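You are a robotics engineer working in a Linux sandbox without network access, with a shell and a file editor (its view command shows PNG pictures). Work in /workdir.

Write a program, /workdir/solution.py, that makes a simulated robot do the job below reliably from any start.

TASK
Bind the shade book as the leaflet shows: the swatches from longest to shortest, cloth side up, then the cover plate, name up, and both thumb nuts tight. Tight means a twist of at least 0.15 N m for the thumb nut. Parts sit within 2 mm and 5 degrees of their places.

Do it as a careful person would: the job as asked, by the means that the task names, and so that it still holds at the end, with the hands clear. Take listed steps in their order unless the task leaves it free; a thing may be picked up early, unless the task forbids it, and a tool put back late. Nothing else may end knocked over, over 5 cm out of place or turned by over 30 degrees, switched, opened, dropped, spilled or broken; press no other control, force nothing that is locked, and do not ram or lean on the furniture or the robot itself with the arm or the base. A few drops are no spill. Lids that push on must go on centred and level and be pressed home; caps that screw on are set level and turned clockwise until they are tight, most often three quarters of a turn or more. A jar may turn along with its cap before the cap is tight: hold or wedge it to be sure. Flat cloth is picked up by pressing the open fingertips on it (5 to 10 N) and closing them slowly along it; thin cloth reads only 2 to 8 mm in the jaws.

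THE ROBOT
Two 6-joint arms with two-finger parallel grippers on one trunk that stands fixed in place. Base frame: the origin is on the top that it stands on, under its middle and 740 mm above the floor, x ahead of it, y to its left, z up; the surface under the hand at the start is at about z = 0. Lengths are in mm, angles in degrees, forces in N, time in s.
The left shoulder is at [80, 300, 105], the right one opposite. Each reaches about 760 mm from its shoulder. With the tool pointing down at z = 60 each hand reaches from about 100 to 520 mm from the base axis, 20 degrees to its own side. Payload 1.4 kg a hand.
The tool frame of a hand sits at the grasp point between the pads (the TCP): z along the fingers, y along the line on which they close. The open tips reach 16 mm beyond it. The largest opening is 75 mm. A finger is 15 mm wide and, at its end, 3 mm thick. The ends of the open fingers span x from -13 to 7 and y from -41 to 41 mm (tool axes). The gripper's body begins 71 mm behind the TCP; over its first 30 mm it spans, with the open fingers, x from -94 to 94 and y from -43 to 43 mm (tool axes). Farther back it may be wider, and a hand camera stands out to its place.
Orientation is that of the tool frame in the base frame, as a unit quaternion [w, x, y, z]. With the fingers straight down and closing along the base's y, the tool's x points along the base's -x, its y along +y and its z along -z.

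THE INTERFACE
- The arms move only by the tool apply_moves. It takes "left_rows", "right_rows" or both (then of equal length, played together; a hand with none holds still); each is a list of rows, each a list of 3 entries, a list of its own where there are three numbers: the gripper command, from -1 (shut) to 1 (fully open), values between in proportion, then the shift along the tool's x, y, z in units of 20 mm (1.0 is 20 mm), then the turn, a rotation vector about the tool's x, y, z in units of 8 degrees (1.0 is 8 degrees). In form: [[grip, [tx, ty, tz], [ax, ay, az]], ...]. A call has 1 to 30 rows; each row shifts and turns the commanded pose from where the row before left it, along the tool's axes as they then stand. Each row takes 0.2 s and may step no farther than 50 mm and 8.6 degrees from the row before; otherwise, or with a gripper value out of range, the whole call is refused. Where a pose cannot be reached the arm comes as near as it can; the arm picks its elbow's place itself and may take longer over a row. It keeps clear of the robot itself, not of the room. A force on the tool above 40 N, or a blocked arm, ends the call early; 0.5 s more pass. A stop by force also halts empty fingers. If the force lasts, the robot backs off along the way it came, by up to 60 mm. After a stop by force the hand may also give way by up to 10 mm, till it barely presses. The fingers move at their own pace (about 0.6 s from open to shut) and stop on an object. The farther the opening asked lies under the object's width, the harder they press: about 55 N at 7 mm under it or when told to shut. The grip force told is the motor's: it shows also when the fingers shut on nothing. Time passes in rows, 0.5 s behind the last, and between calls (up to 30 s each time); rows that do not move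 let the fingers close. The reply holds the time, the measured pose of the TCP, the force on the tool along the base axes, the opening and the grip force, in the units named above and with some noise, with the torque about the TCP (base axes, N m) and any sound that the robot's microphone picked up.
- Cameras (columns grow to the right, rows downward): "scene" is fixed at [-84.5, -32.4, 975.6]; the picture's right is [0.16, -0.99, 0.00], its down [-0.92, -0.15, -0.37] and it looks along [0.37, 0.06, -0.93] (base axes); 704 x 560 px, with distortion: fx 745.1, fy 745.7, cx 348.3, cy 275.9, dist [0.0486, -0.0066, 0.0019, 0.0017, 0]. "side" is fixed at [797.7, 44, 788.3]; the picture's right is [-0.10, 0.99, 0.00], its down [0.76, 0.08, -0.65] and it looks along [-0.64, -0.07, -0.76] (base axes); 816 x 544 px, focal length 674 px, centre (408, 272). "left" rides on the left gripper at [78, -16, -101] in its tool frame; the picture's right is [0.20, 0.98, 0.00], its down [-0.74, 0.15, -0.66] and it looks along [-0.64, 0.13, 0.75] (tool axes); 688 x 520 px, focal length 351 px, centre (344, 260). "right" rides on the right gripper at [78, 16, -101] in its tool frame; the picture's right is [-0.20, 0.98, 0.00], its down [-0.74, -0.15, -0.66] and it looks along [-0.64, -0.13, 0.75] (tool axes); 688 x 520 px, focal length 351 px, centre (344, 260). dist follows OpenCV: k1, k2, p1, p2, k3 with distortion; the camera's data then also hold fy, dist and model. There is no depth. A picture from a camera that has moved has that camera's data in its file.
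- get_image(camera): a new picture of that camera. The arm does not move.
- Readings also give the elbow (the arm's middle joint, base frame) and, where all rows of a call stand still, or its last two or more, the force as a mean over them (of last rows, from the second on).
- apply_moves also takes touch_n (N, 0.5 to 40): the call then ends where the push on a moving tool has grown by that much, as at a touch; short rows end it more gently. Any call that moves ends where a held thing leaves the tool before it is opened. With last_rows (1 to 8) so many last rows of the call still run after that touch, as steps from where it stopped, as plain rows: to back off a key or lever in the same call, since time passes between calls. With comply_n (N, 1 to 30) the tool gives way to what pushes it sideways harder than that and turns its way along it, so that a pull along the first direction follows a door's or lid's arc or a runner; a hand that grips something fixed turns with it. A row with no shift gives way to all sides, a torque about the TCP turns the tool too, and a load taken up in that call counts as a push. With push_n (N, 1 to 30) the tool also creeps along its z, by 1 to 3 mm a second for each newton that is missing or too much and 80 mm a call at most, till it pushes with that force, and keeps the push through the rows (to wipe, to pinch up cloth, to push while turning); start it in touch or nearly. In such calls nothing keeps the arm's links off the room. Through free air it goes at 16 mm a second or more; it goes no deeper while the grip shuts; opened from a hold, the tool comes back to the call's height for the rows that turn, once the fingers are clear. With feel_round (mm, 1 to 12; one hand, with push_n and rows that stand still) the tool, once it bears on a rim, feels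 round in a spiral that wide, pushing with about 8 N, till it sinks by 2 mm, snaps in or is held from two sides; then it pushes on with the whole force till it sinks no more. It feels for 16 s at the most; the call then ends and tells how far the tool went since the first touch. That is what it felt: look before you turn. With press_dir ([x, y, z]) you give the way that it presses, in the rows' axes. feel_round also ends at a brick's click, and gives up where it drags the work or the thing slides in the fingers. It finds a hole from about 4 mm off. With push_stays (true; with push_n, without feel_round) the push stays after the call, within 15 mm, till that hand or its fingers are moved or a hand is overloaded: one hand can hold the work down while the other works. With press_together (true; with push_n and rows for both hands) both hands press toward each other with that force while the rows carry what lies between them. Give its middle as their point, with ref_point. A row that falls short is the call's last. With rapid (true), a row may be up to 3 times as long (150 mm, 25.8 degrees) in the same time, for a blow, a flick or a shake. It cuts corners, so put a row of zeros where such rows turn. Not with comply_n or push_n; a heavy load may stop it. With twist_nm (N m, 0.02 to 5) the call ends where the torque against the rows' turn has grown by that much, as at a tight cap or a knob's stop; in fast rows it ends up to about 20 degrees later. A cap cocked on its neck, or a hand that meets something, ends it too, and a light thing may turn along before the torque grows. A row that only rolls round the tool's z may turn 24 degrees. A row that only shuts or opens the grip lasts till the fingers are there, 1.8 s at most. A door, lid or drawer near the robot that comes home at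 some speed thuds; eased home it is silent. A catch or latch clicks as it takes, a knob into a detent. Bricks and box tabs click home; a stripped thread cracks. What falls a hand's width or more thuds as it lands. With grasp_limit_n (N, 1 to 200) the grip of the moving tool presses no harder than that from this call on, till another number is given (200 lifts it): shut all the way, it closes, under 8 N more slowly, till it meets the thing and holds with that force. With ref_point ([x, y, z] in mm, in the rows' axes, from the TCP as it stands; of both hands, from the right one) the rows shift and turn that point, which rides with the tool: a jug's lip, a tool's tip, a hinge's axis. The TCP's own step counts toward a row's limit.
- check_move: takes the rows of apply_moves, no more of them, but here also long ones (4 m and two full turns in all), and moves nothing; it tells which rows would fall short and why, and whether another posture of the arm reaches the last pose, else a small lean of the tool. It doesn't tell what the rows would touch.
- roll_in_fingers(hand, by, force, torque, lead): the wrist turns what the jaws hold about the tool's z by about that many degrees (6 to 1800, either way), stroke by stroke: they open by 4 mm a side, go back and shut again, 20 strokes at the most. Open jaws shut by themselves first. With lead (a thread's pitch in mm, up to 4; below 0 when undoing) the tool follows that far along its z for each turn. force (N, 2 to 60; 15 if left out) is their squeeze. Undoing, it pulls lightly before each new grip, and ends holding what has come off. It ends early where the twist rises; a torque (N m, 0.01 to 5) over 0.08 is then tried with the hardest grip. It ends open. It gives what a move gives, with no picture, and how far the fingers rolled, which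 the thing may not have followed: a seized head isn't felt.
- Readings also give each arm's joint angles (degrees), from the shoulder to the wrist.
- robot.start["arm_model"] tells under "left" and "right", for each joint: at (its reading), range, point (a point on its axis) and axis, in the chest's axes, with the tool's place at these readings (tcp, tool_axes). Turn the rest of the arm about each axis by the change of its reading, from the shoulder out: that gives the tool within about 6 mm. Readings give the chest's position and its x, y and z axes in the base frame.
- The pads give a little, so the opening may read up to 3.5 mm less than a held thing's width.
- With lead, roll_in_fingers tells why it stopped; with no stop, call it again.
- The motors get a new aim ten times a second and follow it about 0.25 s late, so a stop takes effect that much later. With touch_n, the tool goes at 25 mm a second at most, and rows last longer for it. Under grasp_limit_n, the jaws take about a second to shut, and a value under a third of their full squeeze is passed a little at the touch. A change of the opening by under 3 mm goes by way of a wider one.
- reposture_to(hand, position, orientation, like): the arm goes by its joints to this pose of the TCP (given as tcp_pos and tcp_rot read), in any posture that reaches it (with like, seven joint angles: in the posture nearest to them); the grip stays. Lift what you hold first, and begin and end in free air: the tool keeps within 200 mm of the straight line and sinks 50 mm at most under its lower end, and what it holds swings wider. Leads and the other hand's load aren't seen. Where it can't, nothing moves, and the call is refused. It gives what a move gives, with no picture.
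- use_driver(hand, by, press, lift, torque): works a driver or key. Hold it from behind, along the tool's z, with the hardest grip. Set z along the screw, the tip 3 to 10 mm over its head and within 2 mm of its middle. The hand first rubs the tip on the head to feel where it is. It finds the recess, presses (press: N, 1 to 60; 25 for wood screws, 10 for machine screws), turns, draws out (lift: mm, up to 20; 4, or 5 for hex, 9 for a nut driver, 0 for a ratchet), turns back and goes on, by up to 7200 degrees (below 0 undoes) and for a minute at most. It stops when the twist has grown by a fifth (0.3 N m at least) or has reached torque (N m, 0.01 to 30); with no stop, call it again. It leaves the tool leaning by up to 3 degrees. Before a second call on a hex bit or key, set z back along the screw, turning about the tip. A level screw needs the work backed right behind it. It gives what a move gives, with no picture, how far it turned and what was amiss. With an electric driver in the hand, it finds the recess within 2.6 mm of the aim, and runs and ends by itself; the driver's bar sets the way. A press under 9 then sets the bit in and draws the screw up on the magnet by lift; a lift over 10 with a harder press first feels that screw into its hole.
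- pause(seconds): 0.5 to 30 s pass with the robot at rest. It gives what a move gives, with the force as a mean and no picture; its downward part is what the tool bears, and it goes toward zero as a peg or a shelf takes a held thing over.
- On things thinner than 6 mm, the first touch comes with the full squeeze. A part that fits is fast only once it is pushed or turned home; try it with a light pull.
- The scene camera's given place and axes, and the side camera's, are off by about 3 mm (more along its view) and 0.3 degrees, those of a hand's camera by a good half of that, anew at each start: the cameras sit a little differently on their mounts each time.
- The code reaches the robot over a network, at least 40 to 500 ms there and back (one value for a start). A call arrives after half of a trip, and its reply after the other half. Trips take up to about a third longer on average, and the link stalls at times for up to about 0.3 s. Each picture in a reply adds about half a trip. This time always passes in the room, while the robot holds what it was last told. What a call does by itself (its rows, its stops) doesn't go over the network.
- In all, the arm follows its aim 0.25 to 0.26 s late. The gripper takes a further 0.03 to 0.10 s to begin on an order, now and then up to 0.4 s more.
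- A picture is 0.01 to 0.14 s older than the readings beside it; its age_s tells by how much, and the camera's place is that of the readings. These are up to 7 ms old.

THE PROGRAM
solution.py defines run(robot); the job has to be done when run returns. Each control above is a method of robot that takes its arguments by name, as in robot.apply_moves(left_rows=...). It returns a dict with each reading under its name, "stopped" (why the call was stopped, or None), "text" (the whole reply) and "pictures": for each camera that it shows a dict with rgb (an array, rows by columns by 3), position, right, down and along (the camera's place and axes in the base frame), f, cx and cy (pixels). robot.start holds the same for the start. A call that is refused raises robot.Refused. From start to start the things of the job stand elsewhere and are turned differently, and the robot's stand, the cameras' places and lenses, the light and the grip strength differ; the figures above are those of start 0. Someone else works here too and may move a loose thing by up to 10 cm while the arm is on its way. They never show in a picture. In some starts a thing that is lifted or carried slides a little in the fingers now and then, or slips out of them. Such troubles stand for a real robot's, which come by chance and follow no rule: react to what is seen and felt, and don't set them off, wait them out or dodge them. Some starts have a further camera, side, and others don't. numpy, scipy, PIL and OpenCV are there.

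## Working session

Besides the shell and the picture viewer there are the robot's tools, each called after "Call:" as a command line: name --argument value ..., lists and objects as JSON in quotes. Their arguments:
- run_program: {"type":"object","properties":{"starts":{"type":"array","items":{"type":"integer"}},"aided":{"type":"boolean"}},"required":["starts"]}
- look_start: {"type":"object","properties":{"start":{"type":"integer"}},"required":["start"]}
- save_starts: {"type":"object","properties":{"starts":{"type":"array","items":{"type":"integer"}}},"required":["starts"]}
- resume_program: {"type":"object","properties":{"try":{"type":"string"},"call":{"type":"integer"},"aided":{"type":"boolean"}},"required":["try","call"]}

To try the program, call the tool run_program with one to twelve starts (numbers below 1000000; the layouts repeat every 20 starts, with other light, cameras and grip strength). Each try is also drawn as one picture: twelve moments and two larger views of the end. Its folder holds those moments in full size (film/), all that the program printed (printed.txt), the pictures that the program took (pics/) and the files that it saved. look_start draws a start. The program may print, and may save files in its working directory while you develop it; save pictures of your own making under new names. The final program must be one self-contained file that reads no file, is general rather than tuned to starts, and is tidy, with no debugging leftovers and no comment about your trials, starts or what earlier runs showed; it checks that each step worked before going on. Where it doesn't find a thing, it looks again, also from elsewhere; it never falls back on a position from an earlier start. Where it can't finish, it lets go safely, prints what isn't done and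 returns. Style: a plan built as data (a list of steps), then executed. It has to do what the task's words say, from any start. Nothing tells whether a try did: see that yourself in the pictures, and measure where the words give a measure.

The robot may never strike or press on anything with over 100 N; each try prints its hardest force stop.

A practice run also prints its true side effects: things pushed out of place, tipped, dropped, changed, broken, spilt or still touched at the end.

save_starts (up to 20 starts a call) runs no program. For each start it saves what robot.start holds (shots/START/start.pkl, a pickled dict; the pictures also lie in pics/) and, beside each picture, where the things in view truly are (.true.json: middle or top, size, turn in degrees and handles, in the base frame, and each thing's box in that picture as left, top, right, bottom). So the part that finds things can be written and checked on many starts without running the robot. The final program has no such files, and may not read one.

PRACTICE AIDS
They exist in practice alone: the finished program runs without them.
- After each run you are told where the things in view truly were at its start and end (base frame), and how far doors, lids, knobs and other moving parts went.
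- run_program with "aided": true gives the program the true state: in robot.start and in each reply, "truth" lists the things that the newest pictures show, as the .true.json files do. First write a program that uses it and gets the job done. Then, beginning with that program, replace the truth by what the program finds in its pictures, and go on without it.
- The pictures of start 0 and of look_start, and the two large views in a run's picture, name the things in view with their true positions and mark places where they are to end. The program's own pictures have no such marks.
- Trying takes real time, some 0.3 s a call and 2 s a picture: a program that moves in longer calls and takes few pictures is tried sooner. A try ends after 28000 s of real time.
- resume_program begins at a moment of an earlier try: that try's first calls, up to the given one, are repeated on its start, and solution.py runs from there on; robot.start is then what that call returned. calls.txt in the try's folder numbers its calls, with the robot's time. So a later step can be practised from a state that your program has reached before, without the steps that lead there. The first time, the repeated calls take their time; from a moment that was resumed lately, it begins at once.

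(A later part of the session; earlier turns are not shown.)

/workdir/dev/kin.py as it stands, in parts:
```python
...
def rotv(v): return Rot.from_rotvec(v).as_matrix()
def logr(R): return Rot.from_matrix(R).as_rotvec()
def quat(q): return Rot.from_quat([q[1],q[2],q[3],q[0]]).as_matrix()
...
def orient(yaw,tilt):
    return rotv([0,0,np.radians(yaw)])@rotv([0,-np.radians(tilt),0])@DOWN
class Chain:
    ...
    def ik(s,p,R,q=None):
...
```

```bash
cd /workdir/runs/003_start1; ls . pics film; grep -v -E '^(left|right|chest|t:)' printed.txt | cut -c1-200 | head -64; head -5 calls.txt | cut -c1-300
```

```text
.:
calls.txt
film
film.png
pics
printed.txt
solution.py

film:
00_0s.png
01_6s.png
02_11s.png
03_17s.png
04_23s.png
05_29s.png
06_35s.png
07_40s.png
08_46s.png
09_52s.png
10_57s.png
11_60s.png

pics:
000_left.json
000_left.png
000_right.json
000_right.png
000_scene.json
000_scene.png
000_side.json
000_side.png
060_right.json
060_right.png
064_right.json
064_right.png
066_right.json
066_right.png
068_right.json
068_right.png
071_right.json
071_right.png
['Refused', 'start']
start 0.0 [398.6, -293.2, 122.2] [ 0.8  0.9 -0.2] [0.6, 25.8, 0.0, 73.7, 81.4, 89.1, 0.9] [0.5, 0.3, 0.0] 75.2 None ['scene', 'right', 'left', 'side']
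zero 0.9 [398.7, -292.9, 122.1] [ 0.9  0.9 -0.2] [0.7, 25.8, 0.0, 73.7, 81.4, 89.1, 0.9] [0.8, -0.5, -0.4] 75.2 None []
zero 2.1 [398.7, -292.9, 122.1] [ 0.9  0.9 -0.2] [0.7, 25.8, 0.0, 73.7, 81.4, 89.1, 0.9] [0.5, -0.3, -0.1] 75.2 None []
zero 3.3 [398.8, -292.9, 122.1] [ 0.9  0.9 -0.2] [0.7, 25.8, 0.0, 73.7, 81.4, 89.1, 0.9] [0.9, -0.2, 0.4] 75.2 None []
zero 4.5 [398.8, -292.9, 122.1] [ 0.9  0.9 -0.2] [0.7, 25.8, 0.0, 73.7, 81.4, 89.1, 0.9] [0.4, -0.1, 0.1] 75.2 None []
up20 5.5 [398.6, -293.0, 141.7] [ 0.9  0.5 -0.2] [0.7, 25.8, 0.0, 69.1, 85.5, 89.1, 0.9] [-4.2, -0.2, -2.9] 75.2 None []
up20 6.3 [398.2, -292.9, 148.9] [ 0.9  0.1 -0.2] [0.7, 25.8, 0.0, 67.4, 86.9, 89.1, 0.9] [-4.8, 0.2, -1.9] 75.2 None []
back20 7.2 [379.0, -292.7, 146.0] [ 0.9  2.1 -0.1] [0.7, 22.6, 0.0, 73.0, 86.4, 89.1, 0.9] [5.2, -0.3, 2.8] 75.2 None []
back20 8.2 [358.3, -293.2, 148.2] [ 0.9  1.7 -0.2] [0.7, 17.4, 0.0, 79.5, 84.8, 89.1, 0.9] [5.4, 1.0, 2.6] 75.2 None []
y20 9.2 [358.0, -275.1, 147.9] [0.9 1.6 0.3] [3.8, 17.4, 0.0, 79.5, 84.6, 89.0, 3.5] [3.3, -0.9, 0.8] 75.2 None []
y20 10.2 [355.6, -255.3, 147.8] [0.8 1.7 0.3] [7.1, 17.4, 0.0, 79.5, 84.7, 89.0, 6.7] [-0.6, 0.3, -1.9] 75.2 None []
y1 11.2 [355.6, -254.9, 147.9] [0.8 1.7 0. ] [7.1, 17.4, 0.0, 79.5, 84.7, 89.0, 7.1] [0.1, -0.7, -1.1] 75.2 None []
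y1 12.2 [355.7, -254.8, 147.9] [0.8 1.7 0. ] [7.1, 17.4, 0.0, 79.5, 84.7, 89.0, 7.1] [0.9, -0.8, 0.2] 75.2 None []
y1 13.2 [355.8, -254.4, 148.1] [ 0.8  1.7 -0.1] [7.1, 17.4, 0.0, 79.5, 84.7, 88.9, 7.3] [-1.8, -0.1, -0.9] 75.2 None []
y1 14.2 [355.6, -252.9, 148.3] [ 0.8  1.7 -0.1] [7.4, 17.4, 0.0, 79.5, 84.7, 88.9, 7.5] [-0.2, -1.1, -1.2] 75.2 None []
y-1 15.2 [355.7, -252.8, 148.4] [ 0.8  1.7 -0.1] [7.4, 17.4, 0.0, 79.5, 84.7, 88.9, 7.5] [-0.7, -1.8, -1.1] 75.2 None []
y-1 16.2 [355.7, -252.9, 148.4] [ 0.8  1.6 -0.1] [7.4, 17.4, 0.0, 79.5, 84.7, 88.9, 7.4] [0.1, -0.4, -1.1] 75.2 None []
y-1 17.2 [355.7, -253.0, 148.5] [ 0.8  1.6 -0.1] [7.3, 17.4, 0.0, 79.4, 84.7, 89.0, 7.4] [-1.5, -0.8, -0.8] 75.2 None []
y-1 18.2 [356.1, -253.8, 148.4] [ 0.8  1.6 -0.2] [7.2, 17.4, 0.0, 79.4, 84.7, 89.0, 7.4] [-0.3, 0.4, -0.5] 75.2 None []
y-1 19.2 [356.1, -254.2, 148.5] [ 0.8  1.6 -0.2] [7.2, 17.4, 0.0, 79.4, 84.7, 89.0, 7.4] [-1.0, 0.0, -1.0] 75.2 None []
y-1 20.1 [356.6, -254.7, 148.6] [ 0.8  1.6 -0.3] [7.1, 17.4, 0.0, 79.4, 84.6, 89.0, 7.4] [0.9, -0.6, 0.7] 75.2 None []
y-1 21.1 [356.5, -255.0, 148.6] [ 0.8  1.6 -0.3] [7.0, 17.4, 0.0, 79.4, 84.7, 89.0, 7.4] [-0.6, 1.0, -0.9] 75.2 None []
y-1 22.1 [356.7, -255.1, 148.7] [ 0.8  1.5 -0.5] [7.0, 17.4, 0.0, 79.4, 84.6, 89.0, 7.3] [1.1, 0.7, 0.2] 75.2 None []
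x1 23.1 [356.7, -255.1, 148.7] [ 0.8  1.5 -0.5] [7.0, 17.4, 0.0, 79.4, 84.6, 89.0, 7.3] [1.4, 0.9, 0.7] 75.2 None []
x1 24.1 [356.7, -255.2, 148.8] [ 0.8  1.5 -0.5] [7.0, 17.4, 0.0, 79.4, 84.6, 89.0, 7.3] [2.2, 0.9, 1.8] 75.2 None []
x1 25.1 [356.5, -255.2, 148.7] [ 0.8  1.5 -0.5] [7.0, 17.3, 0.0, 79.5, 84.6, 89.0, 7.4] [4.5, 1.1, 2.1] 75.2 None []
x1 26.1 [356.4, -255.2, 148.6] [ 0.8  1.5 -0.5] [7.0, 17.3, 0.0, 79.5, 84.6, 89.0, 7.3] [4.3, 1.2, 2.0] 75.2 None []
x1 27.1 [354.7, -255.3, 147.5] [ 0.8  1.9 -0.5] [7.0, 17.3, 0.0, 79.9, 84.6, 89.0, 7.3] [4.8, 0.4, 1.8] 75.2 None []
x-1 28.1 [354.6, -255.4, 147.4] [ 0.8  1.9 -0.5] [6.9, 17.3, 0.0, 79.9, 84.6, 89.0, 7.3] [3.2, 2.0, 0.7] 75.2 None []
x-1 29.1 [354.6, -255.4, 147.4] [ 0.8  1.9 -0.5] [6.9, 17.3, 0.0, 79.9, 84.6, 89.0, 7.3] [3.0, 0.1, 0.3] 75.2 None []
x-1 30.1 [354.6, -255.6, 147.4] [ 0.8  1.9 -0.5] [6.9, 17.3, 0.0, 79.9, 84.6, 89.0, 7.3] [0.8, 0.5, 0.1] 75.2 None []
x-1 31.1 [354.6, -255.6, 147.4] [ 0.8  1.9 -0.5] [6.9, 17.3, 0.0, 79.9, 84.6, 89.0, 7.3] [1.9, 0.1, -0.3] 75.2 None []
x-1 32.1 [354.6, -255.7, 147.4] [ 0.8  1.9 -0.5] [6.9, 17.3, 0.0, 79.9, 84.6, 89.0, 7.3] [-0.8, 0.0, -1.8] 75.2 None []
x-1 33.1 [354.7, -255.6, 147.4] [ 0.8  1.9 -0.5] [6.9, 17.3, 0.0, 79.9, 84.6, 89.0, 7.3] [-1.4, 0.0, -1.9] 75.2 None []
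x-1 34.1 [356.0, -255.7, 148.4] [ 0.8  1.6 -0.5] [6.9, 17.3, 0.0, 79.5, 84.6, 89.0, 7.3] [-3.0, -0.2, -2.1] 75.2 None []
x-1 35.0 [356.1, -255.7, 148.5] [ 0.8  1.6 -0.5] [6.9, 17.3, 0.0, 79.5, 84.6, 89.0, 7.3] [-2.4, 0.0, -3.3] 75.2 None []
z1 36.2 [356.3, -255.7, 148.5] [ 0.8  1.5 -0.3] [6.9, 17.3, 0.0, 79.5, 84.6, 89.0, 7.3] [-2.6, 0.7, -2.0] 75.2 None []
z1 37.2 [356.5, -255.7, 148.5] [ 0.8  1.5 -0.3] [6.9, 17.3, 0.0, 79.5, 84.5, 89.0, 7.3] [-2.3, 1.0, -1.2] 75.2 None []
z1 38.3 [356.7, -255.6, 148.5] [ 0.8  1.4 -0.5] [6.9, 17.3, 0.0, 79.5, 84.5, 89.0, 7.3] [-1.3, 1.0, -0.6] 75.2 None []
z1 39.3 [358.1, -255.7, 148.3] [ 0.9  1.1 -0.6] [6.9, 17.3, 0.0, 79.5, 84.2, 89.0, 7.3] [-0.1, 0.0, 0.5] 75.2 None []
z1 40.3 [358.6, -255.7, 148.2] [ 0.9  1.  -0.5] [6.8, 17.3, 0.0, 79.5, 84.0, 89.0, 7.3] [1.2, 0.6, 0.4] 75.2 None []
z1 41.3 [359.6, -255.4, 147.7] [ 0.9  0.7 -0.5] [6.8, 17.3, 0.0, 79.5, 83.8, 89.0, 7.3] [0.9, 0.6, 0.4] 75.2 None []
z-1 42.3 [359.6, -255.4, 147.7] [ 0.9  0.8 -0.5] [6.8, 17.3, 0.0, 79.5, 83.8, 89.0, 7.3] [0.7, 1.0, 1.2] 75.2 None []
z-1 43.3 [359.4, -255.5, 147.7] [ 0.9  0.8 -0.5] [6.8, 17.3, 0.0, 79.5, 83.8, 89.0, 7.3] [-0.1, -0.3, -0.6] 75.2 None []
z-1 44.3 [359.3, -255.7, 147.8] [ 0.9  0.8 -0.5] [6.8, 17.3, 0.0, 79.5, 83.9, 89.0, 7.3] [-0.4, 0.3, -1.4] 75.2 None []
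z-1 45.3 [359.2, -255.6, 147.9] [ 0.9  0.9 -0.5] [6.8, 17.3, 0.0, 79.5, 83.9, 89.0, 7.3] [-0.7, -0.6, -0.4] 75.2 None []
z-1 46.3 [358.9, -255.7, 148.0] [ 0.9  0.9 -0.5] [6.8, 17.3, 0.0, 79.5, 84.0, 89.0, 7.3] [-3.4, -0.7, -1.6] 75.2 None []
z-1 47.3 [359.2, -255.7, 148.4] [ 0.9  0.8 -0.5] [6.8, 17.3, 0.0, 79.4, 84.0, 89.0, 7.3] [-4.6, 0.9, -3.0] 75.2 None []
z-1 48.3 [359.4, -255.7, 148.8] [ 0.9  0.8 -0.5] [6.8, 17.3, 0.0, 79.3, 84.0, 89.0, 7.3] [-3.6, -0.1, -2.6] 75.2 None []
z-1 49.3 [360.4, -255.4, 151.0] [ 1.   0.5 -0.5] [6.8, 17.3, 0.0, 78.8, 84.3, 89.0, 7.3] [-3.1, -0.1, -3.8] 75.2 None []
pause 51.9 [360.5, -255.5, 151.1] [ 1.   0.5 -0.5] [6.8, 17.4, 0.0, 78.7, 84.3, 89.0, 7.3] [-2.9, -0.2, -2.6] 75.2 None []
dict_keys(['stopped', 'text', 'taken', 'pictures']) taken
{'stopped': None, 'text': 'right hand would fall short: row 1 (row 1: joint 4 at its end (1 is at the shoulder); short by 236.0 mm and 0.0 degrees; no clear posture reaches the last pose from here)', 
{'stopped': None, 'text': 'every row is in reach', 'every row is in reach': '', 'pictures': {}}
0.5 53.4 [360.7, -255.5, 151.2] [ 1.   0.3 -0.5] [6.8, 17.4, 0.0, 78.7, 84.3, 89.0, 7.3] [-2.7, 0.7, -2.9] 56.0 None []
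0 54.7 [360.8, -255.7, 151.3] [ 1.   0.3 -0.5] [6.7, 17.3, 0.0, 78.7, 84.3, 89.0, 7.3] [-1.6, -0.8, -1.8] 38.2 None []
-0.5 56.1 [360.9, -255.6, 151.4] [ 1.   0.3 -0.5] [6.8, 17.3, 0.0, 78.6, 84.3, 89.0, 7.2] [-1.5, 0.2, -1.0] 19.1 None []
-1 57.4 [360.9, -255.6, 151.5] [ 1.   0.3 -0.5] [6.7, 17.3, 0.0, 78.6, 84.3, 89.0, 7.2] [-1.4, 0.7, -0.6] 0.0 None []
roll 59.6 [361.0, -255.9, 151.1] [ 1.   0.2 -0.5] [6.7, 17.3, 0.0, 78.6, 84.3, 89.0, 7.2] [-1.1, 0.5, -1.0] 0.0 the jaws are shut, and hold nothing []
fingers rolled: 0.0
strokes: 0
stopped: the jaws are shut, and hold nothing
1 0.9 s apply_moves
2 2.1 s apply_moves
3 3.3 s apply_moves
4 4.5 s apply_moves
5 5.5 s apply_moves
```

```bash
cd /workdir/dev; cat > mot.py <<'E'
import pickle,time
np.set_printoptions(precision=1,suppress=True,linewidth=200)
LOG=[]
class Arm:
    def __init__(s,robot,h):
        s.robot=robot; s.h=h; s.r=robot.start; s.grip=1
        s.chain=Chain(robot.start['arm_model'][h],np.array(robot.start['chest position'])) if 'arm_model' in robot.start else None
        s.sync()
    def sync(s): s.cp,s.cR=s.pose()
    def pose(s): return np.array(s.r[s.h+'_tcp_pos']),quat(s.r[s.h+'_tcp_rot'])
    def q(s): return np.array(s.r[s.h+'_joint angles'])[[0,1,3,4,5,6]]
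    def rows(s,p,R,step=30,turn=7):
        p=np.array(p,float); d=p-s.cp; w=logr(s.cR.T@R)
        n=int(max(1,np.ceil(np.linalg.norm(d)/step),np.ceil(np.degrees(np.linalg.norm(w))/turn)))
        out=[]
        for i in range(n):
            out.append([s.grip,list(s.cR.T@d/n/20),list(np.degrees(w)/n/8)]); s.cR=s.cR@rotv(w/n)
        s.cp=p; s.cR=R
        return out
    def play(s,rows,**k):
        for i in range(0,len(rows),30):
            s.r=s.robot.apply_moves(**{s.h+'_rows':rows[i:i+30]},**k)
            if s.r['stopped']: print('STOP',s.r['stopped']); s.sync(); break
        return s.r
    def still(s,n=1): return [[s.grip,[0,0,0],[0,0,0]]]*n
    def go(s,p,R,step=30,**k): return s.play(s.rows(p,R,step)+s.still(1),**k)
    def snap(s,tag='',cam=None):
        r=s.robot.get_image(camera=cam or s.h); pic=r['pictures'][cam or s.h]
        LOG.append(dict(tag=tag,h=s.h,cam=cam or s.h,pic=pic,r={k:v for k,v in s.r.items() if k not in('pictures','text')},cp=s.cp,cR=s.cR,truth=r.get('truth')))
        return pic
    def show(s,tag=''):
        p,R=s.pose(); print(tag,s.r['t'],p,p-s.cp,np.degrees(logr(R@s.cR.T)),s.q(),s.r[s.h+'_ft_force'],s.r[s.h+'_finger_gap'],s.r[s.h+'_gripper_force'],s.r['stopped'])
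def save(robot): pickle.dump((dict(robot.start),LOG),open('log.pkl','wb'))
E
cat > e2.py <<'E'
def run(robot):
    T={t['name']:t for t in robot.start['truth']}
    c=np.array(T['shade book back']['centre']); c[2]=0
    rng=np.random.default_rng(0)
    for h,sg in(('right',-1),('left',1)):
        a=Arm(robot,h); home=a.pose()
        for i in range(14):
            while 1:
                p=c+[rng.uniform(-70,90),sg*rng.uniform(-20,220),rng.uniform(100,130)]; R=orient(rng.uniform(-25,25),rng.uniform(5,30))
                if a.chain.ik(p,R)[1]<.5: break
            a.go(p,R); a.show(h); a.snap('rand')
        p=c+[70,0,100]; R=orient(0,22)
        for d in([20,0,0],[-20,0,0],[0,20,0],[0,-20,0],[0,0,20],[0,0,-15]):
            a.go(p+d,R); a.go(p,R,10); a.show(d); a.snap('back')
        for d in np.vstack([np.eye(3),-np.eye(3)]):
            a.go(p,rotv(d*np.radians(8))@R); a.go(p,R,10); a.show(d); a.snap('back')
        a.go(*home)
    save(robot)
E
cat kin.py mot.py e2.py > ../solution.py
```

```text
(no output)
```

Call:
run_program --starts '[0,4]' --aided true

```text
start 0: the program ran to its end; ended at 159 s after 130 calls; force stops 0; side effects: none; picture: runs/004_start0/film.png
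truly, at the start (base frame, mm): blue swatch middle [287.0, -160.0, 22.0], turned -90.0 degrees; red swatch middle [298.0, 310.0, 22.0], turned -90.0 degrees; green swatch middle [309.0, 130.0, 22.0], turned -90.0 degrees; black swatch middle [355.0, 220.0, 22.0], turned -90.0 degrees; yellow swatch middle [366.0, -70.0, 22.0], turned -90.0 degrees; pink swatch middle [206.0, -70.0, 22.0], turned -90.0 degrees; teal swatch middle [197.0, 220.0, 22.0], turned -90.0 degrees; cover plate middle [374.0, -250.0, 22.0], turned -90.0 degrees; thumb nut middle [132.0, -217.0, 18.0], turned 0.0 degrees; thumb nut middle [282.0, -314.0, 12.0], turned 176.0 degrees; shade book leaflet middle [572.0, 47.0, 133.0], turned -90.0 degrees; shade book back middle [285.0, 30.0, 34.0], turned -90.0 degrees; shade book board middle [290.0, 30.0, 10.0], turned -90.0 degrees
truly, at the end (base frame, mm): blue swatch middle [287.0, -160.0, 22.0], turned -90.0 degrees; red swatch middle [298.0, 310.0, 22.0], turned -90.0 degrees; green swatch middle [309.0, 130.0, 22.0], turned -90.0 degrees; black swatch middle [355.0, 220.0, 22.0], turned -90.0 degrees; yellow swatch middle [366.0, -70.0, 22.0], turned -90.0 degrees; pink swatch middle [206.0, -70.0, 22.0], turned -90.0 degrees; teal swatch middle [197.0, 220.0, 22.0], turned -90.0 degrees; cover plate middle [374.0, -250.0, 22.0], turned -90.0 degrees; thumb nut middle [132.0, -217.0, 18.0], turned 0.0 degrees; thumb nut middle [282.0, -314.0, 12.0], turned 176.0 degrees; shade book leaflet middle [572.0, 47.0, 133.0], turned -90.0 degrees; shade book back middle [285.0, 30.0, 34.0], turned -90.0 degrees; shade book board middle [290.0, 30.0, 10.0], turned -90.0 degrees
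1.9] 74.8 0.1 None
left 101.2 [307.7  23.4 120.4] [-5.6  6.6 -1.2] [ 0.1  1.4 -0.9] [49.5 11.  93.7 54.2 98.8 22.8] [-2.7, 4.7, -2.1] 74.8 0.0 None
left 104.4 [304.8 232.4 100.8] [ 7.8 -0.6 -1.2] [ 0.5 -0.7  0.4] [ 13.1  -1.3 110.5  64.5  94.   30.3] [4.1, -1.7, 0.4] 74.8 0.1 None
left 106.9 [266.9 113.7 128.7] [-3.2  0.4 -0.3] [-0.7  0.2 -0.8] [ 40.2   0.2 102.5  68.5  97.   42.1] [-2.2, 3.2, -2.9] 74.8 0.0 None
left 109.3 [252.9 223.3 108.7] [-0.8  0.2  1.9] [1.1 0.4 0.9] [ 22.2 -15.1 120.5  63.3  91.7   4. ] [1.5, -2.7, 1.7] 74.8 0.1 None
left 111.6 [308.2 143.8 123.1] [-0.6  0.8 -1.2] [-0.9  0.  -1.2] [ 30.9   2.7 101.3  65.3  95.9  32.4] [-1.7, 2.1, -2.1] 74.8 0.0 None
left 113.8 [283.8 201.7 120.2] [ 2.7 -4.6  1.4] [-0.9  0.1 -1.8] [ 22.9  -8.9 112.8  65.6  99.   43.3] [2.2, -1.5, 1.6] 74.8 0.0 None
[20, 0, 0] 118.1 [353.7  32.2  91.6] [-1.3  2.2 -8.4] [ 0.9  2.2 -0.9] [ 44.1  21.9  85.3  58.6 104.   41.3] [4.0, -3.1, 1.4] 74.8 0.1 None
[-20, 0, 0] 121.3 [347.3  32.2 101.5] [-7.7  2.2  1.5] [-0.2  0.7 -0. ] [ 44.9  19.1  87.2  58.2 104.7  42.9] [-2.7, 2.5, -0.8] 74.8 0.1 None
[0, 20, 0] 124.5 [355.3  33.  103.3] [0.3 3.  3.3] [-0.7 -0.3 -0.7] [ 44.2  19.1  86.8  57.1 104.7  41.4] [-2.3, 4.1, -2.1] 74.8 0.0 None
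[0, -20, 0] 127.7 [351.8  27.1  93.3] [-3.2 -2.9 -6.7] [0.7 1.6 0. ] [ 45.   22.   84.8  58.9 104.7  43. ] [4.6, -4.6, 1.7] 74.8 0.1 None
[0, 0, 20] 131.1 [351.1  28.   93.2] [-3.9 -2.  -6.8] [0.7 1.6 0. ] [ 45.   21.8  85.1  58.9 104.7  42.9] [2.8, -4.2, 1.3] 74.8 0.1 None
[0, 0, -15] 134.3 [350.9  28.3  85.2] [ -4.1  -1.7 -14.8] [0.7 1.6 0. ] [ 44.9  21.8  87.   56.9 104.7  42.9] [-0.5, 0.2, -3.3] 74.8 0.2 None
[1. 0. 0.] 137.8 [355.   31.3  95.5] [ 0.   1.3 -4.5] [1.6 0.8 0.3] [ 44.8  21.9  84.6  59.3 105.9  42.8] [2.6, -3.9, 1.9] 74.8 0.1 None
[0. 1. 0.] 141.2 [353.1  30.8  94.9] [-1.9  0.8 -5.1] [ 0.3  2.2 -0.2] [ 44.1  21.7  85.   59.  103.8  42.1] [3.8, -3.3, 2.0] 74.8 0.1 None
[0. 0. 1.] 144.7 [356.   33.5  95.1] [ 1.   3.5 -4.9] [1.3 0.9 1.1] [ 44.3  21.7  85.   59.1 105.7  43.2] [3.2, -2.9, 1.0] 74.8 0.0 None
[-1. -0. -0.] 148.2 [353.2  29.9 102.9] [-1.8 -0.1  2.9] [-1.4  0.1 -0.4] [ 44.3  19.1  87.   56.8 104.   42.1] [-2.5, 3.9, -2.5] 74.8 0.1 None
[-0. -1. -0.] 151.7 [353.6  31.5 102.7] [-1.4  1.5  2.7] [-0.2 -1.  -0.2] [ 44.8  19.1  87.1  56.9 105.7  42.3] [-4.2, 3.1, -2.5] 74.8 0.0 None
[-0. -0. -1.] 155.1 [351.2  29.  102.7] [-3.8 -1.   2.7] [-1.2  0.1 -1.4] [ 44.7  19.1  87.   56.9 104.   41.5] [-2.5, 4.2, -2.6] 74.8 0.1 None

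start 4: the program ran to its end; ended at 138 s after 130 calls; force stops 0; side effects: none; picture: runs/004_start4/film.png
truly, at the start (base frame, mm): blue swatch middle [337.0, -210.0, 22.0], turned -90.0 degrees; red swatch middle [348.0, 260.0, 22.0], turned -90.0 degrees; green swatch middle [359.0, 80.0, 22.0], turned -90.0 degrees; black swatch middle [405.0, 170.0, 22.0], turned -90.0 degrees; yellow swatch middle [416.0, -120.0, 22.0], turned -90.0 degrees; pink swatch middle [256.0, -120.0, 22.0], turned -90.0 degrees; teal swatch middle [247.0, 170.0, 22.0], turned -90.0 degrees; cover plate middle [424.0, -300.0, 22.0], turned -90.0 degrees; thumb nut middle [182.0, -365.0, 7.0], turned -58.0 degrees; thumb nut middle [279.0, -370.0, 7.0], turned -141.0 degrees; shade book back middle [335.0, -20.0, 34.0], turned -90.0 degrees; shade book board middle [340.0, -20.0, 10.0], turned -90.0 degrees; shade book leaflet middle [623.0, -19.0, 133.0], turned -90.0 degrees
truly, at the end (base frame, mm): blue swatch middle [337.0, -210.0, 22.0], turned -90.0 degrees; red swatch middle [348.0, 260.0, 22.0], turned -90.0 degrees; green swatch middle [359.0, 80.0, 22.0], turned -90.0 degrees; black swatch middle [405.0, 170.0, 22.0], turned -90.0 degrees; yellow swatch middle [416.0, -120.0, 22.0], turned -90.0 degrees; pink swatch middle [256.0, -120.0, 22.0], turned -90.0 degrees; teal swatch middle [247.0, 170.0, 22.0], turned -90.0 degrees; cover plate middle [424.0, -300.0, 22.0], turned -90.0 degrees; thumb nut middle [182.0, -365.0, 7.0], turned -58.0 degrees; thumb nut middle [279.0, -370.0, 7.0], turned -141.0 degrees; shade book back middle [335.0, -20.0, 34.0], turned -90.0 degrees; shade book board middle [340.0, -20.0, 10.0], turned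 -90.0 degrees; shade book leaflet middle [623.0, -19.0, 133.0], turned -90.0 degrees
16.7] [3.1, -2.7, 2.0] 75.3 0.1 None
left 87.8 [362.4 -29.5 126. ] [-0.9  3.7  4.4] [-1.1  0.  -0.9] [48.5 27.  71.4 58.7 98.6 21.9] [-3.6, 4.4, -3.4] 75.3 0.0 None
left 90.6 [354.7 180.9  98.2] [ 7.7 -2.1 -3.8] [ 0.8 -0.4 -0.7] [19.9 12.9 95.4 66.3 94.8 36. ] [4.3, -2.2, 0.6] 75.3 0.2 None
left 92.8 [317.3  62.7 130.7] [-2.8 -0.6  1.7] [-1.1  0.2 -0.7] [41.1 16.  84.  71.2 97.  43. ] [-3.9, 4.0, -2.4] 75.3 0.0 None
left 94.9 [304.2 173.2 106.9] [0.5 0.1 0.1] [1.  0.8 1.3] [ 27.5   0.1 107.7  61.3  92.6   9.7] [2.4, -3.1, 1.6] 75.3 0.2 None
left 96.9 [356.9  94.  125.2] [-1.9  1.   0.9] [-0.9 -0.2 -1. ] [33.7 17.7 83.1 68.7 96.5 35.2] [-4.6, 3.9, -3.7] 75.3 0.1 None
left 98.7 [330.8 153.3 119. ] [-0.3 -3.   0.2] [ 0.   1.6 -1.4] [ 27.8   6.8  97.7  67.6 100.   48.5] [3.4, -2.9, 1.9] 75.3 0.1 None
[20, 0, 0] 102.6 [402.9 -18.2  87.1] [ -2.1   1.8 -12.9] [ 1.   2.1 -0.5] [ 44.4  40.   58.5  67.5 104.4  42. ] [5.9, -4.8, 2.4] 75.3 0.0 None
[-20, 0, 0] 105.3 [402.6 -21.8 105.2] [-2.4 -1.8  5.2] [-1.1 -0.4  0.4] [ 44.9  37.2  59.6  66.3 105.   43.2] [-5.4, 4.7, -2.8] 75.3 0.0 None
[0, 20, 0] 108.1 [405.7 -16.6 104.3] [0.7 3.4 4.3] [-0.6 -0.4 -0.5] [ 44.3  37.   60.   66.1 105.   41.8] [-3.8, 5.3, -2.8] 75.3 0.0 None
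[0, -20, 0] 110.8 [401.4 -21.8  88.4] [ -3.6  -1.8 -11.6] [1.  1.7 0.3] [ 45.   40.4  57.5  68.2 105.   43.3] [4.8, -6.0, 2.3] 75.3 0.0 None
[0, 0, 20] 113.5 [400.7 -21.2  88.8] [ -4.3  -1.2 -11.2] [1.1 1.8 0.3] [ 45.   40.2  57.8  68.2 105.   43.3] [5.2, -6.3, 1.4] 75.3 0.0 None
[0, 0, -15] 116.2 [402.1 -22.2  83.5] [ -2.9  -2.2 -16.5] [0.9 1.5 0.3] [ 45.   40.1  59.3  66.4 105.   43.2] [-0.7, 0.6, -2.8] 75.3 0.0 None
[1. 0. 0.] 119.2 [404.4 -19.5  92.1] [-0.6  0.5 -7.9] [1.6 0.7 0.4] [ 45.   40.2  57.2  68.3 106.1  43. ] [5.2, -5.9, 2.9] 75.3 0.1 None
[0. 1. 0.] 122.2 [404.8 -19.8  91.6] [-0.2  0.2 -8.4] [ 0.2  1.9 -0.1] [ 44.3  40.   57.5  67.9 104.1  42.4] [4.9, -4.4, 2.4] 75.3 0.2 None
[0. 0. 1.] 125.3 [408.5 -17.4  94.1] [ 3.5  2.6 -5.9] [0.9 0.4 1.5] [ 44.3  40.   57.1  68.1 105.9  43.5] [4.4, -5.3, 1.6] 75.3 0.1 None
[-1. -0. -0.] 128.2 [404.9 -20.8 104.5] [-0.1 -0.8  4.5] [-1.8  0.1  0.2] [ 44.3  37.3  59.4  66.1 104.   42.8] [-4.7, 5.6, -1.4] 75.3 0.0 None
[-0. -1. -0.] 131.1 [403.3 -19.7 104. ] [-1.7  0.3  4. ] [-0.1 -1.   0.1] [ 45.   37.2  59.7  66.3 105.9  42.8] [-5.5, 4.9, -2.2] 75.3 0.1 None
[-0. -0. -1.] 134.0 [401.7 -22.9 104.1] [-3.3 -2.9  4.1] [-1.  -0.  -1.5] [ 44.9  37.2  59.7  66.  104.3  41.5] [-4.1, 3.9, -1.6] 75.3 0.1 None
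```

```bash
cd /workdir/dev; cat > view.py <<'E'
import sys,pickle,cv2,numpy as np
def mont(ims,cols,out,scale=1):
    ims=[cv2.resize(i,None,fx=scale,fy=scale,interpolation=cv2.INTER_CUBIC if scale>1 else cv2.INTER_AREA) for i in ims]
    H=max(i.shape[0] for i in ims);W=max(i.shape[1] for i in ims)
    ims=[np.pad(i,((0,H-i.shape[0]),(0,W-i.shape[1]),(0,0))) for i in ims]
    while len(ims)%cols: ims.append(ims[0]*0)
    cv2.imwrite(out,np.vstack([np.hstack(ims[i:i+cols]) for i in range(0,len(ims),cols)])[...,::-1])
if __name__=='__main__':
    st,L=pickle.load(open(f'../runs/{sys.argv[1]}/log.pkl','rb'))
    idx=eval(sys.argv[2]); cols=int(sys.argv[3]); sc=float(sys.argv[4]) if len(sys.argv)>4 else 1
    crop=eval(sys.argv[5]) if len(sys.argv)>5 else (0,9999,0,9999)
    ims=[]
    for i in idx:
        im=L[i]['pic']['rgb'][crop[0]:crop[1],crop[2]:crop[3]].copy(); cv2.putText(im,f"{i} {L[i]['tag']}",(2,12),0,.4,(255,255,0),1); ims.append(im)
    mont(ims,cols,'../pics/v.png',sc)
E
ls ../runs/004_start0; python3 view.py 004_start0 "[0,3,14,40]" 2
```

```text
calls.txt
film
film.png
log.pkl
pics
printed.txt
solution.py
```

View /workdir/pics/v.png

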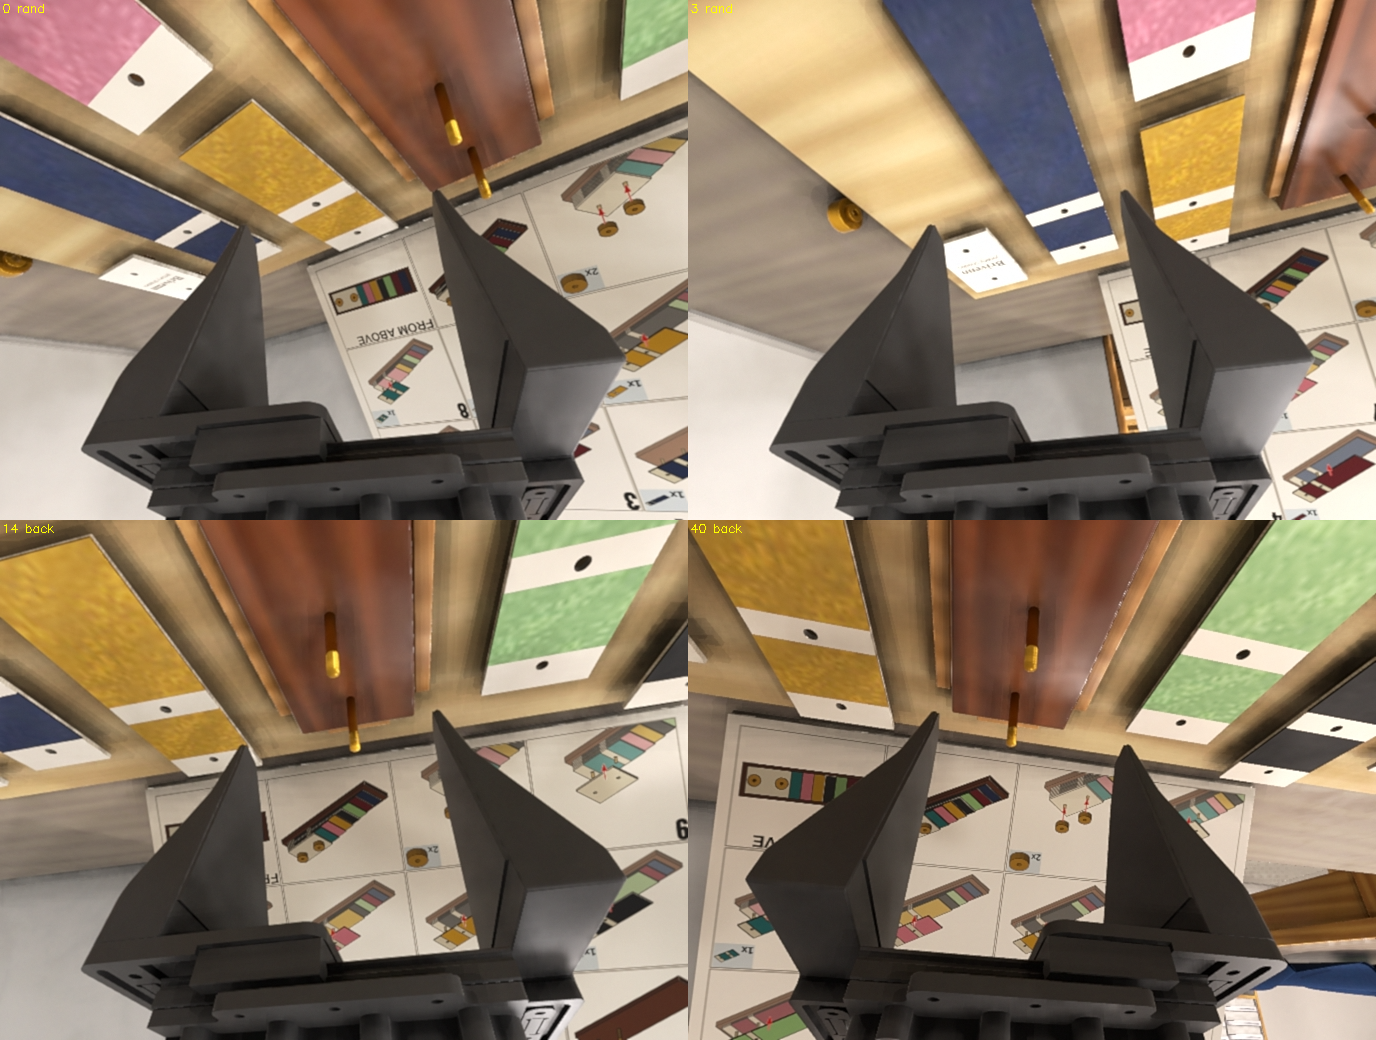

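```bash
cd /workdir/dev; cat > cam.py <<'E'
import cv2
class View:
    def __init__(s,pic):
        s.rgb=np.asarray(pic['rgb']); s.p=np.array(pic['position'],float)
        s.R=Rot.from_matrix(np.array([pic['right'],pic['down'],pic['along']],float).T).as_matrix()
        s.f=np.array([pic['f'],pic.get('fy',pic['f'])],float); s.c=np.array([pic['cx'],pic['cy']],float)-OFF
        s.dist=np.array(pic.get('dist',np.zeros(5)),float)
    def project(s,X):
        Y=(np.asarray(X,float)-s.p)@s.R; z=np.maximum(Y[...,2],1.)
        x,y=Y[...,0]/z,Y[...,1]/z
        if s.dist.any():
            k1,k2,p1,p2,k3=s.dist; r=np.minimum(x*x+y*y,2); g=1+r*(k1+r*(k2+r*k3))
            x,y=x*g+2*p1*x*y+p2*(r+2*x*x),y*g+p1*(r+2*y*y)+2*p2*x*y
        return np.stack([x,y],-1)*s.f+s.c
    def ortho(s,x0,x1,y0,y1,z,k):
        x,y=np.meshgrid(np.arange(x1,x0,-1/k),np.arange(y1,y0,-1/k),indexing='ij')
        u=s.project(np.stack([x,y,x*0+z],-1)).astype(np.float32)
        return cv2.remap(s.rgb,u[...,0],u[...,1],cv2.INTER_CUBIC)
OFF=0.5
E
cat > t2.py <<'E'
import pickle
exec(open('kin.py').read()); exec(open('cam.py').read())
d=pickle.load(open('../shots/9/start.pkl','rb'))
v=View(d['pictures']['scene']); k=4
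im=v.ortho(160,520,-370,130,23,k)
for x in range(160,520,10):
    cv2.line(im,(0,(520-x)*k),(12,(520-x)*k),(255,255,0),1)
    if x%50==0: cv2.putText(im,str(x),(14,(520-x)*k+4),0,.5,(255,255,0),1)
cv2.imwrite('../pics/v.png',im[...,::-1])
g=im.astype(float).min(2)
for name,y in(('blue',-210),('yellow',-120),('green',80),('cover',-300)):
  for dy in(-15,0):
    pr=g[:,(130-y+dy)*k-4:(130-y+dy)*k+4].mean(1); dd=np.diff(pr)
    from scipy.signal import find_peaks
    pk=find_peaks(np.abs(dd),height=4)[0]; print(name,dy,[(float(520-(p+.5)/k),int(np.sign(dd[p]))) for p in pk])
E
python3 t2.py
```

```text
blue -15 [(518.875, 1), (515.125, -1), (514.375, -1), (501.375, -1), (499.625, 1), (461.125, -1), (459.875, 1), (458.125, 1), (457.375, 1), (455.875, -1), (438.375, 1), (436.375, -1), (434.375, -1), (396.125, 1), (395.375, 1), (394.375, -1), (384.125, 1), (382.375, -1), (381.625, -1), (186.125, 1), (184.625, -1), (184.125, -1), (183.625, -1), (181.375, 1)]
blue 0 [(518.875, 1), (514.625, -1), (513.875, -1), (501.375, -1), (499.875, 1), (499.125, 1), (462.625, -1), (461.875, -1), (461.125, -1), (459.625, 1), (458.125, 1), (457.375, 1), (444.875, -1), (444.125, -1), (443.375, -1), (442.625, -1), (440.375, 1), (439.375, 1), (438.625, 1), (436.375, -1), (434.375, -1), (396.375, 1), (393.875, -1), (392.875, -1), (392.125, -1), (388.625, 1), (387.875, 1), (383.875, 1), (382.625, -1), (381.875, -1), (380.125, -1), (186.375, 1), (184.375, -1), (181.125, 1)]
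yellow -15 [(516.625, 1), (514.875, -1), (500.375, 1), (499.875, 1), (496.875, -1), (496.125, -1), (494.625, 1), (493.875, 1), (493.125, 1), (472.125, -1), (471.375, -1), (433.125, 1), (431.625, 1), (417.375, -1), (416.625, -1), (414.875, -1), (346.125, 1), (344.125, -1), (343.125, -1), (341.375, 1), (325.125, -1), (323.125, 1), (300.375, -1), (261.375, 1), (260.875, 1), (260.375, 1), (247.625, -1), (246.625, -1), (243.875, 1), (195.625, -1), (194.375, -1), (184.375, -1)]
yellow 0 [(514.875, -1), (499.875, 1), (499.125, 1), (496.875, -1), (495.875, -1), (493.875, 1), (493.125, 1), (482.125, 1), (479.875, -1), (479.125, -1), (476.875, 1), (475.125, 1), (472.125, -1), (471.375, -1), (470.625, -1), (469.125, -1), (432.625, 1), (431.625, 1), (430.125, 1), (427.625, -1), (423.625, 1), (422.875, 1), (417.625, -1), (416.875, -1), (343.375, -1), (342.875, -1), (341.125, 1), (324.875, -1), (323.875, 1), (322.875, 1), (310.125, -1), (308.625, -1), (308.125, -1), (305.375, 1), (304.375, 1), (300.375, -1), (260.875, 1), (260.375, 1), (258.375, -1), (256.875, -1), (256.375, -1), (255.625, -1), (253.125, 1), (251.125, 1), (249.875, -1), (246.875, -1), (194.875, -1), (194.375, -1), (184.375, -1), (183.875, -1)]
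green -15 [(519.125, 1), (515.625, -1), (514.875, -1), (513.375, 1), (500.125, 1), (499.625, 1), (461.375, -1), (459.625, 1), (458.875, 1), (437.125, -1), (436.125, -1), (397.875, 1), (397.375, 1), (382.625, -1), (265.625, -1), (264.625, -1), (262.125, 1), (184.125, -1), (182.375, 1)]
green 0 [(519.375, 1), (517.875, -1), (515.875, -1), (515.125, -1), (513.625, 1), (500.375, 1), (499.875, 1), (461.375, -1), (459.875, 1), (459.125, 1), (457.625, 1), (447.875, 1), (446.125, -1), (445.375, -1), (444.625, -1), (440.625, 1), (439.625, 1), (438.125, -1), (437.125, -1), (436.375, -1), (397.875, 1), (397.125, 1), (393.375, -1), (392.625, -1), (389.125, 1), (388.625, 1), (388.125, 1), (382.625, -1), (381.875, -1), (376.375, -1), (265.625, -1), (264.625, -1), (262.375, 1), (184.375, -1), (183.875, -1), (182.375, 1)]
cover -15 [(483.125, -1), (482.375, -1), (409.375, 1), (408.625, 1), (384.125, -1), (383.375, -1), (380.875, 1), (380.125, 1), (186.375, 1), (184.625, -1)]
cover 0 [(483.125, -1), (480.375, 1), (479.625, 1), (477.625, -1), (468.125, 1), (467.625, 1), (465.875, -1), (454.875, -1), (454.375, -1), (453.625, -1), (452.875, -1), (451.625, -1), (449.875, 1), (447.875, -1), (431.875, -1), (431.375, -1), (427.875, 1), (423.375, -1), (422.625, -1), (422.125, -1), (419.875, -1), (417.875, 1), (416.375, -1), (403.625, -1), (402.125, -1), (401.375, -1), (399.375, 1), (398.875, 1), (398.125, 1), (396.625, 1), (384.125, -1), (383.375, -1), (380.125, 1), (186.375, 1), (184.625, -1)]
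```

View /workdir/pics/v.png

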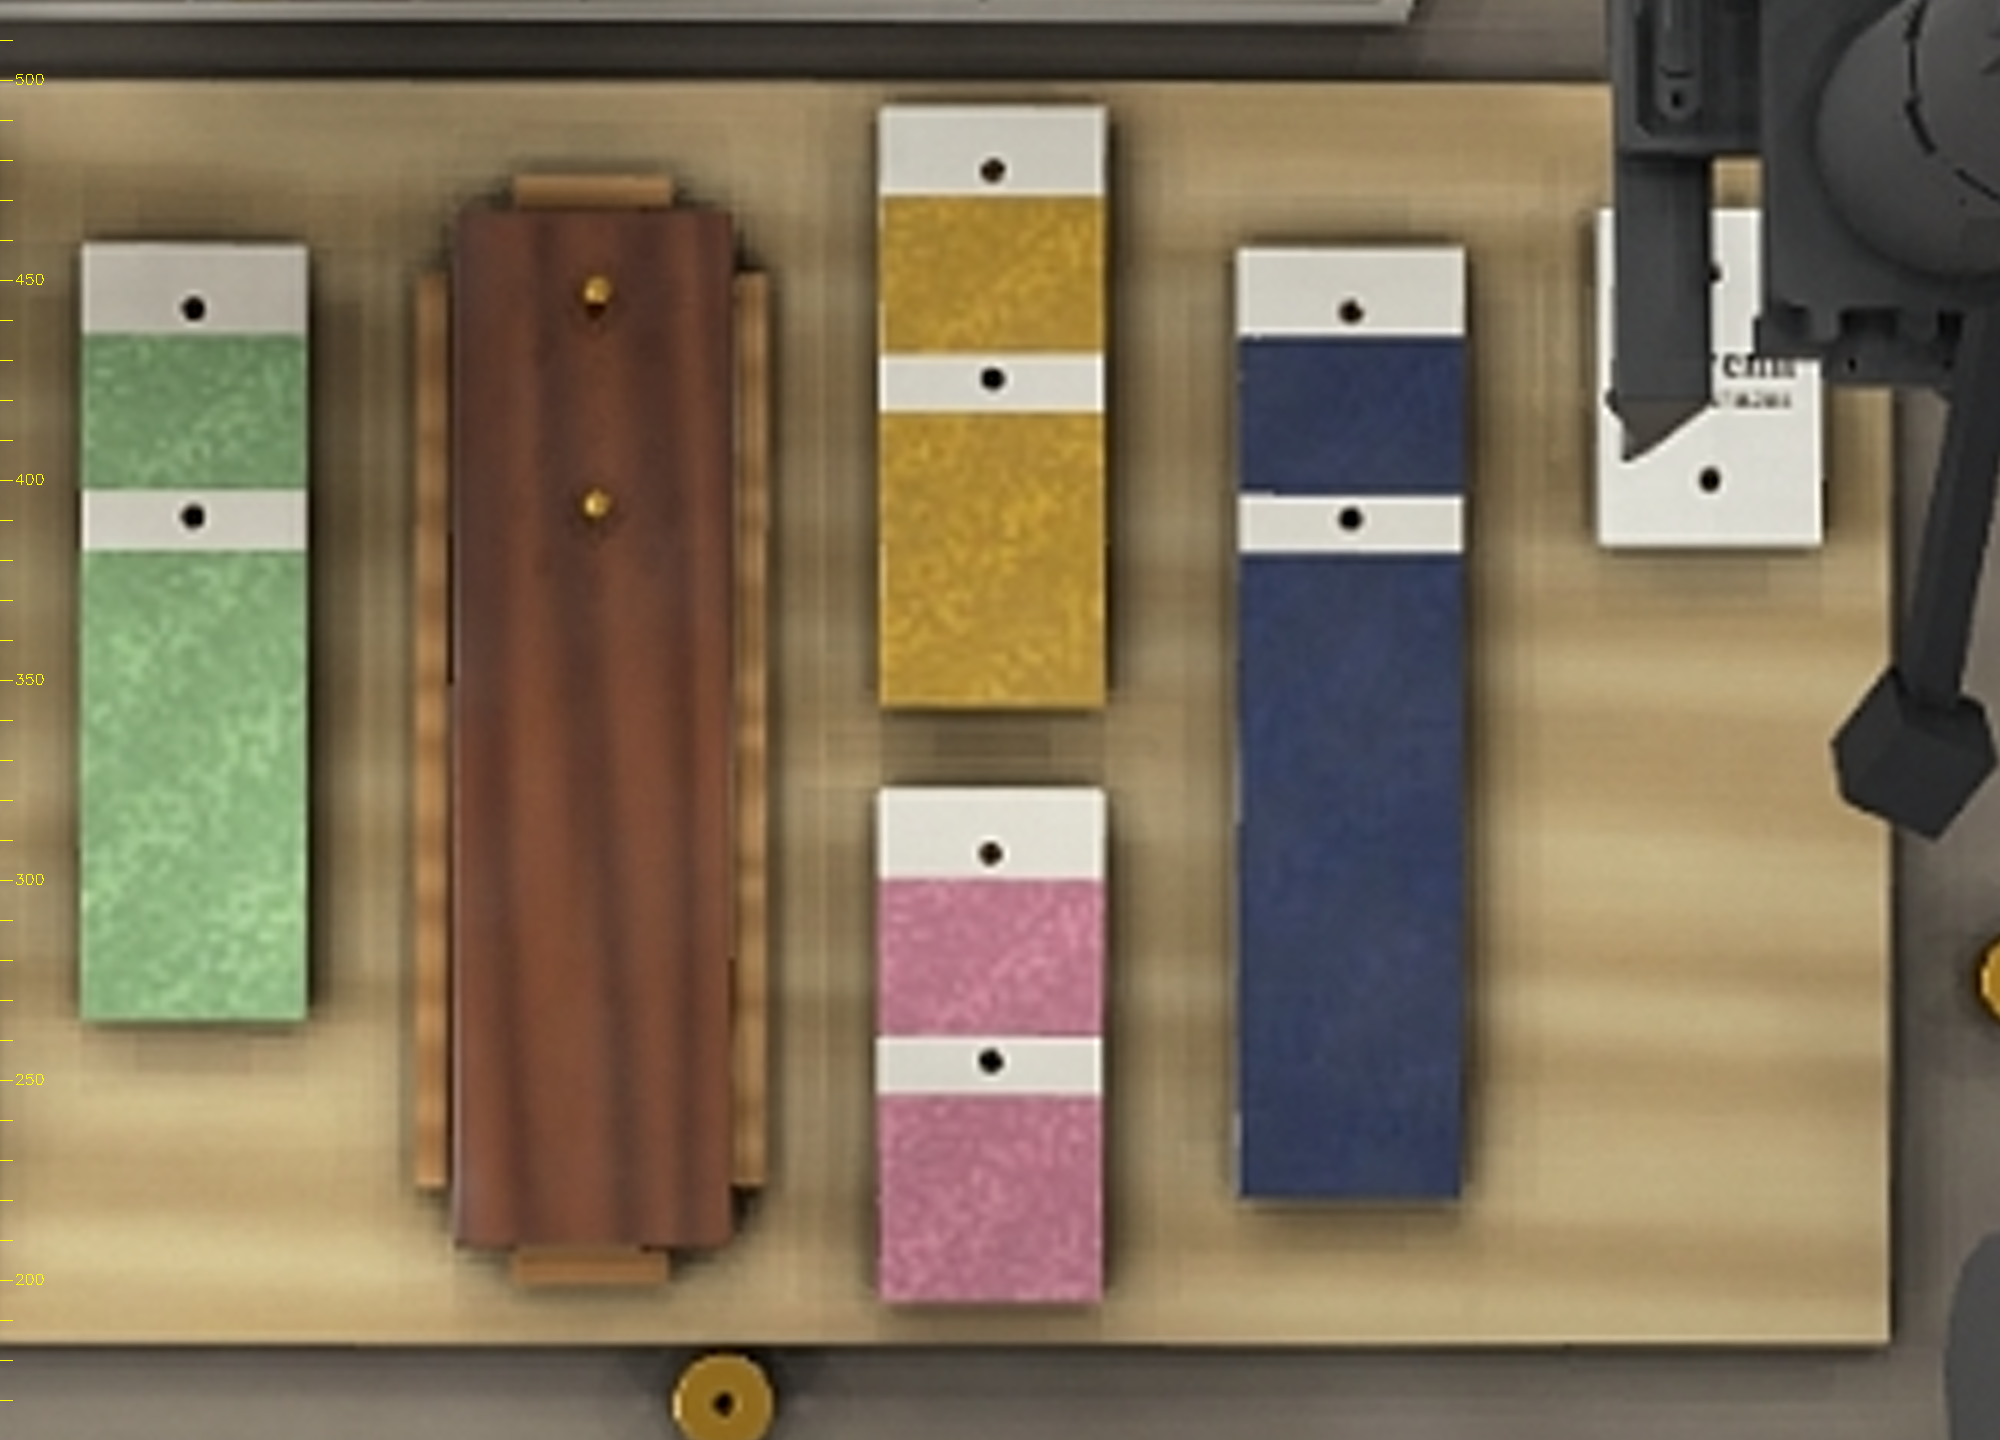

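```bash
cd /workdir/dev; cat > t3.py <<'E'
import pickle,json
exec(open('kin.py').read()); exec(open('cam.py').read())
from view import mont
np.set_printoptions(precision=3,suppress=True)
ims=[cv2.imread(f'../runs/003_start1/pics/{n:03d}_right.png')[...,::-1][170:460,150:560] for n in(64,66,68,71)]
mont(ims,2,'../pics/v.png',1.7)
st,L=pickle.load(open('../runs/004_start0/log.pkl','rb'))
for h in('right','left'):
    P=[];RR=[]
    for l in L:
        if l['h']==h:
            v=View(l['pic']);p=np.array(l['r'][h+'_tcp_pos']);R=quat(l['r'][h+'_tcp_rot']);P.append(R.T@(v.p-p));RR.append(R.T@v.R)
    print(h,np.mean(P,0),np.std(P,0));print(np.mean(RR,0).T, np.std(RR,0).max())
    p=np.mean(P,0);R=np.mean(RR,0)
    for u,y in({'right':[((245,226),-37.5),((436,191),37.5)],'left':[((247,191),-37.5),((439,226),37.5)]}[h]):
        d=R@np.array([(u[0]-343.5)/350.7,(u[1]-259.5)/350.7,1]); print(p+d*(y-p[1])/d[1])
E
python3 t3.py
```

```text
right [  78.247   16.158 -101.66 ] [0.267 0.44  0.326]
[[-0.203  0.979  0.001]
 [-0.738 -0.152 -0.657]
 [-0.643 -0.134  0.754]] 0.003923221951815298
[  8.09  -37.5     9.355]
[ 1.628 37.5   20.637]
left [  77.253  -17.479 -101.703] [0.39  0.536 0.39 ]
[[ 0.203  0.979  0.   ]
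 [-0.738  0.153 -0.657]
 [-0.644  0.133  0.754]] 0.004346726096917958
[ 10.434 -37.5     4.423]
[ 3.293 37.5   14.91 ]
```

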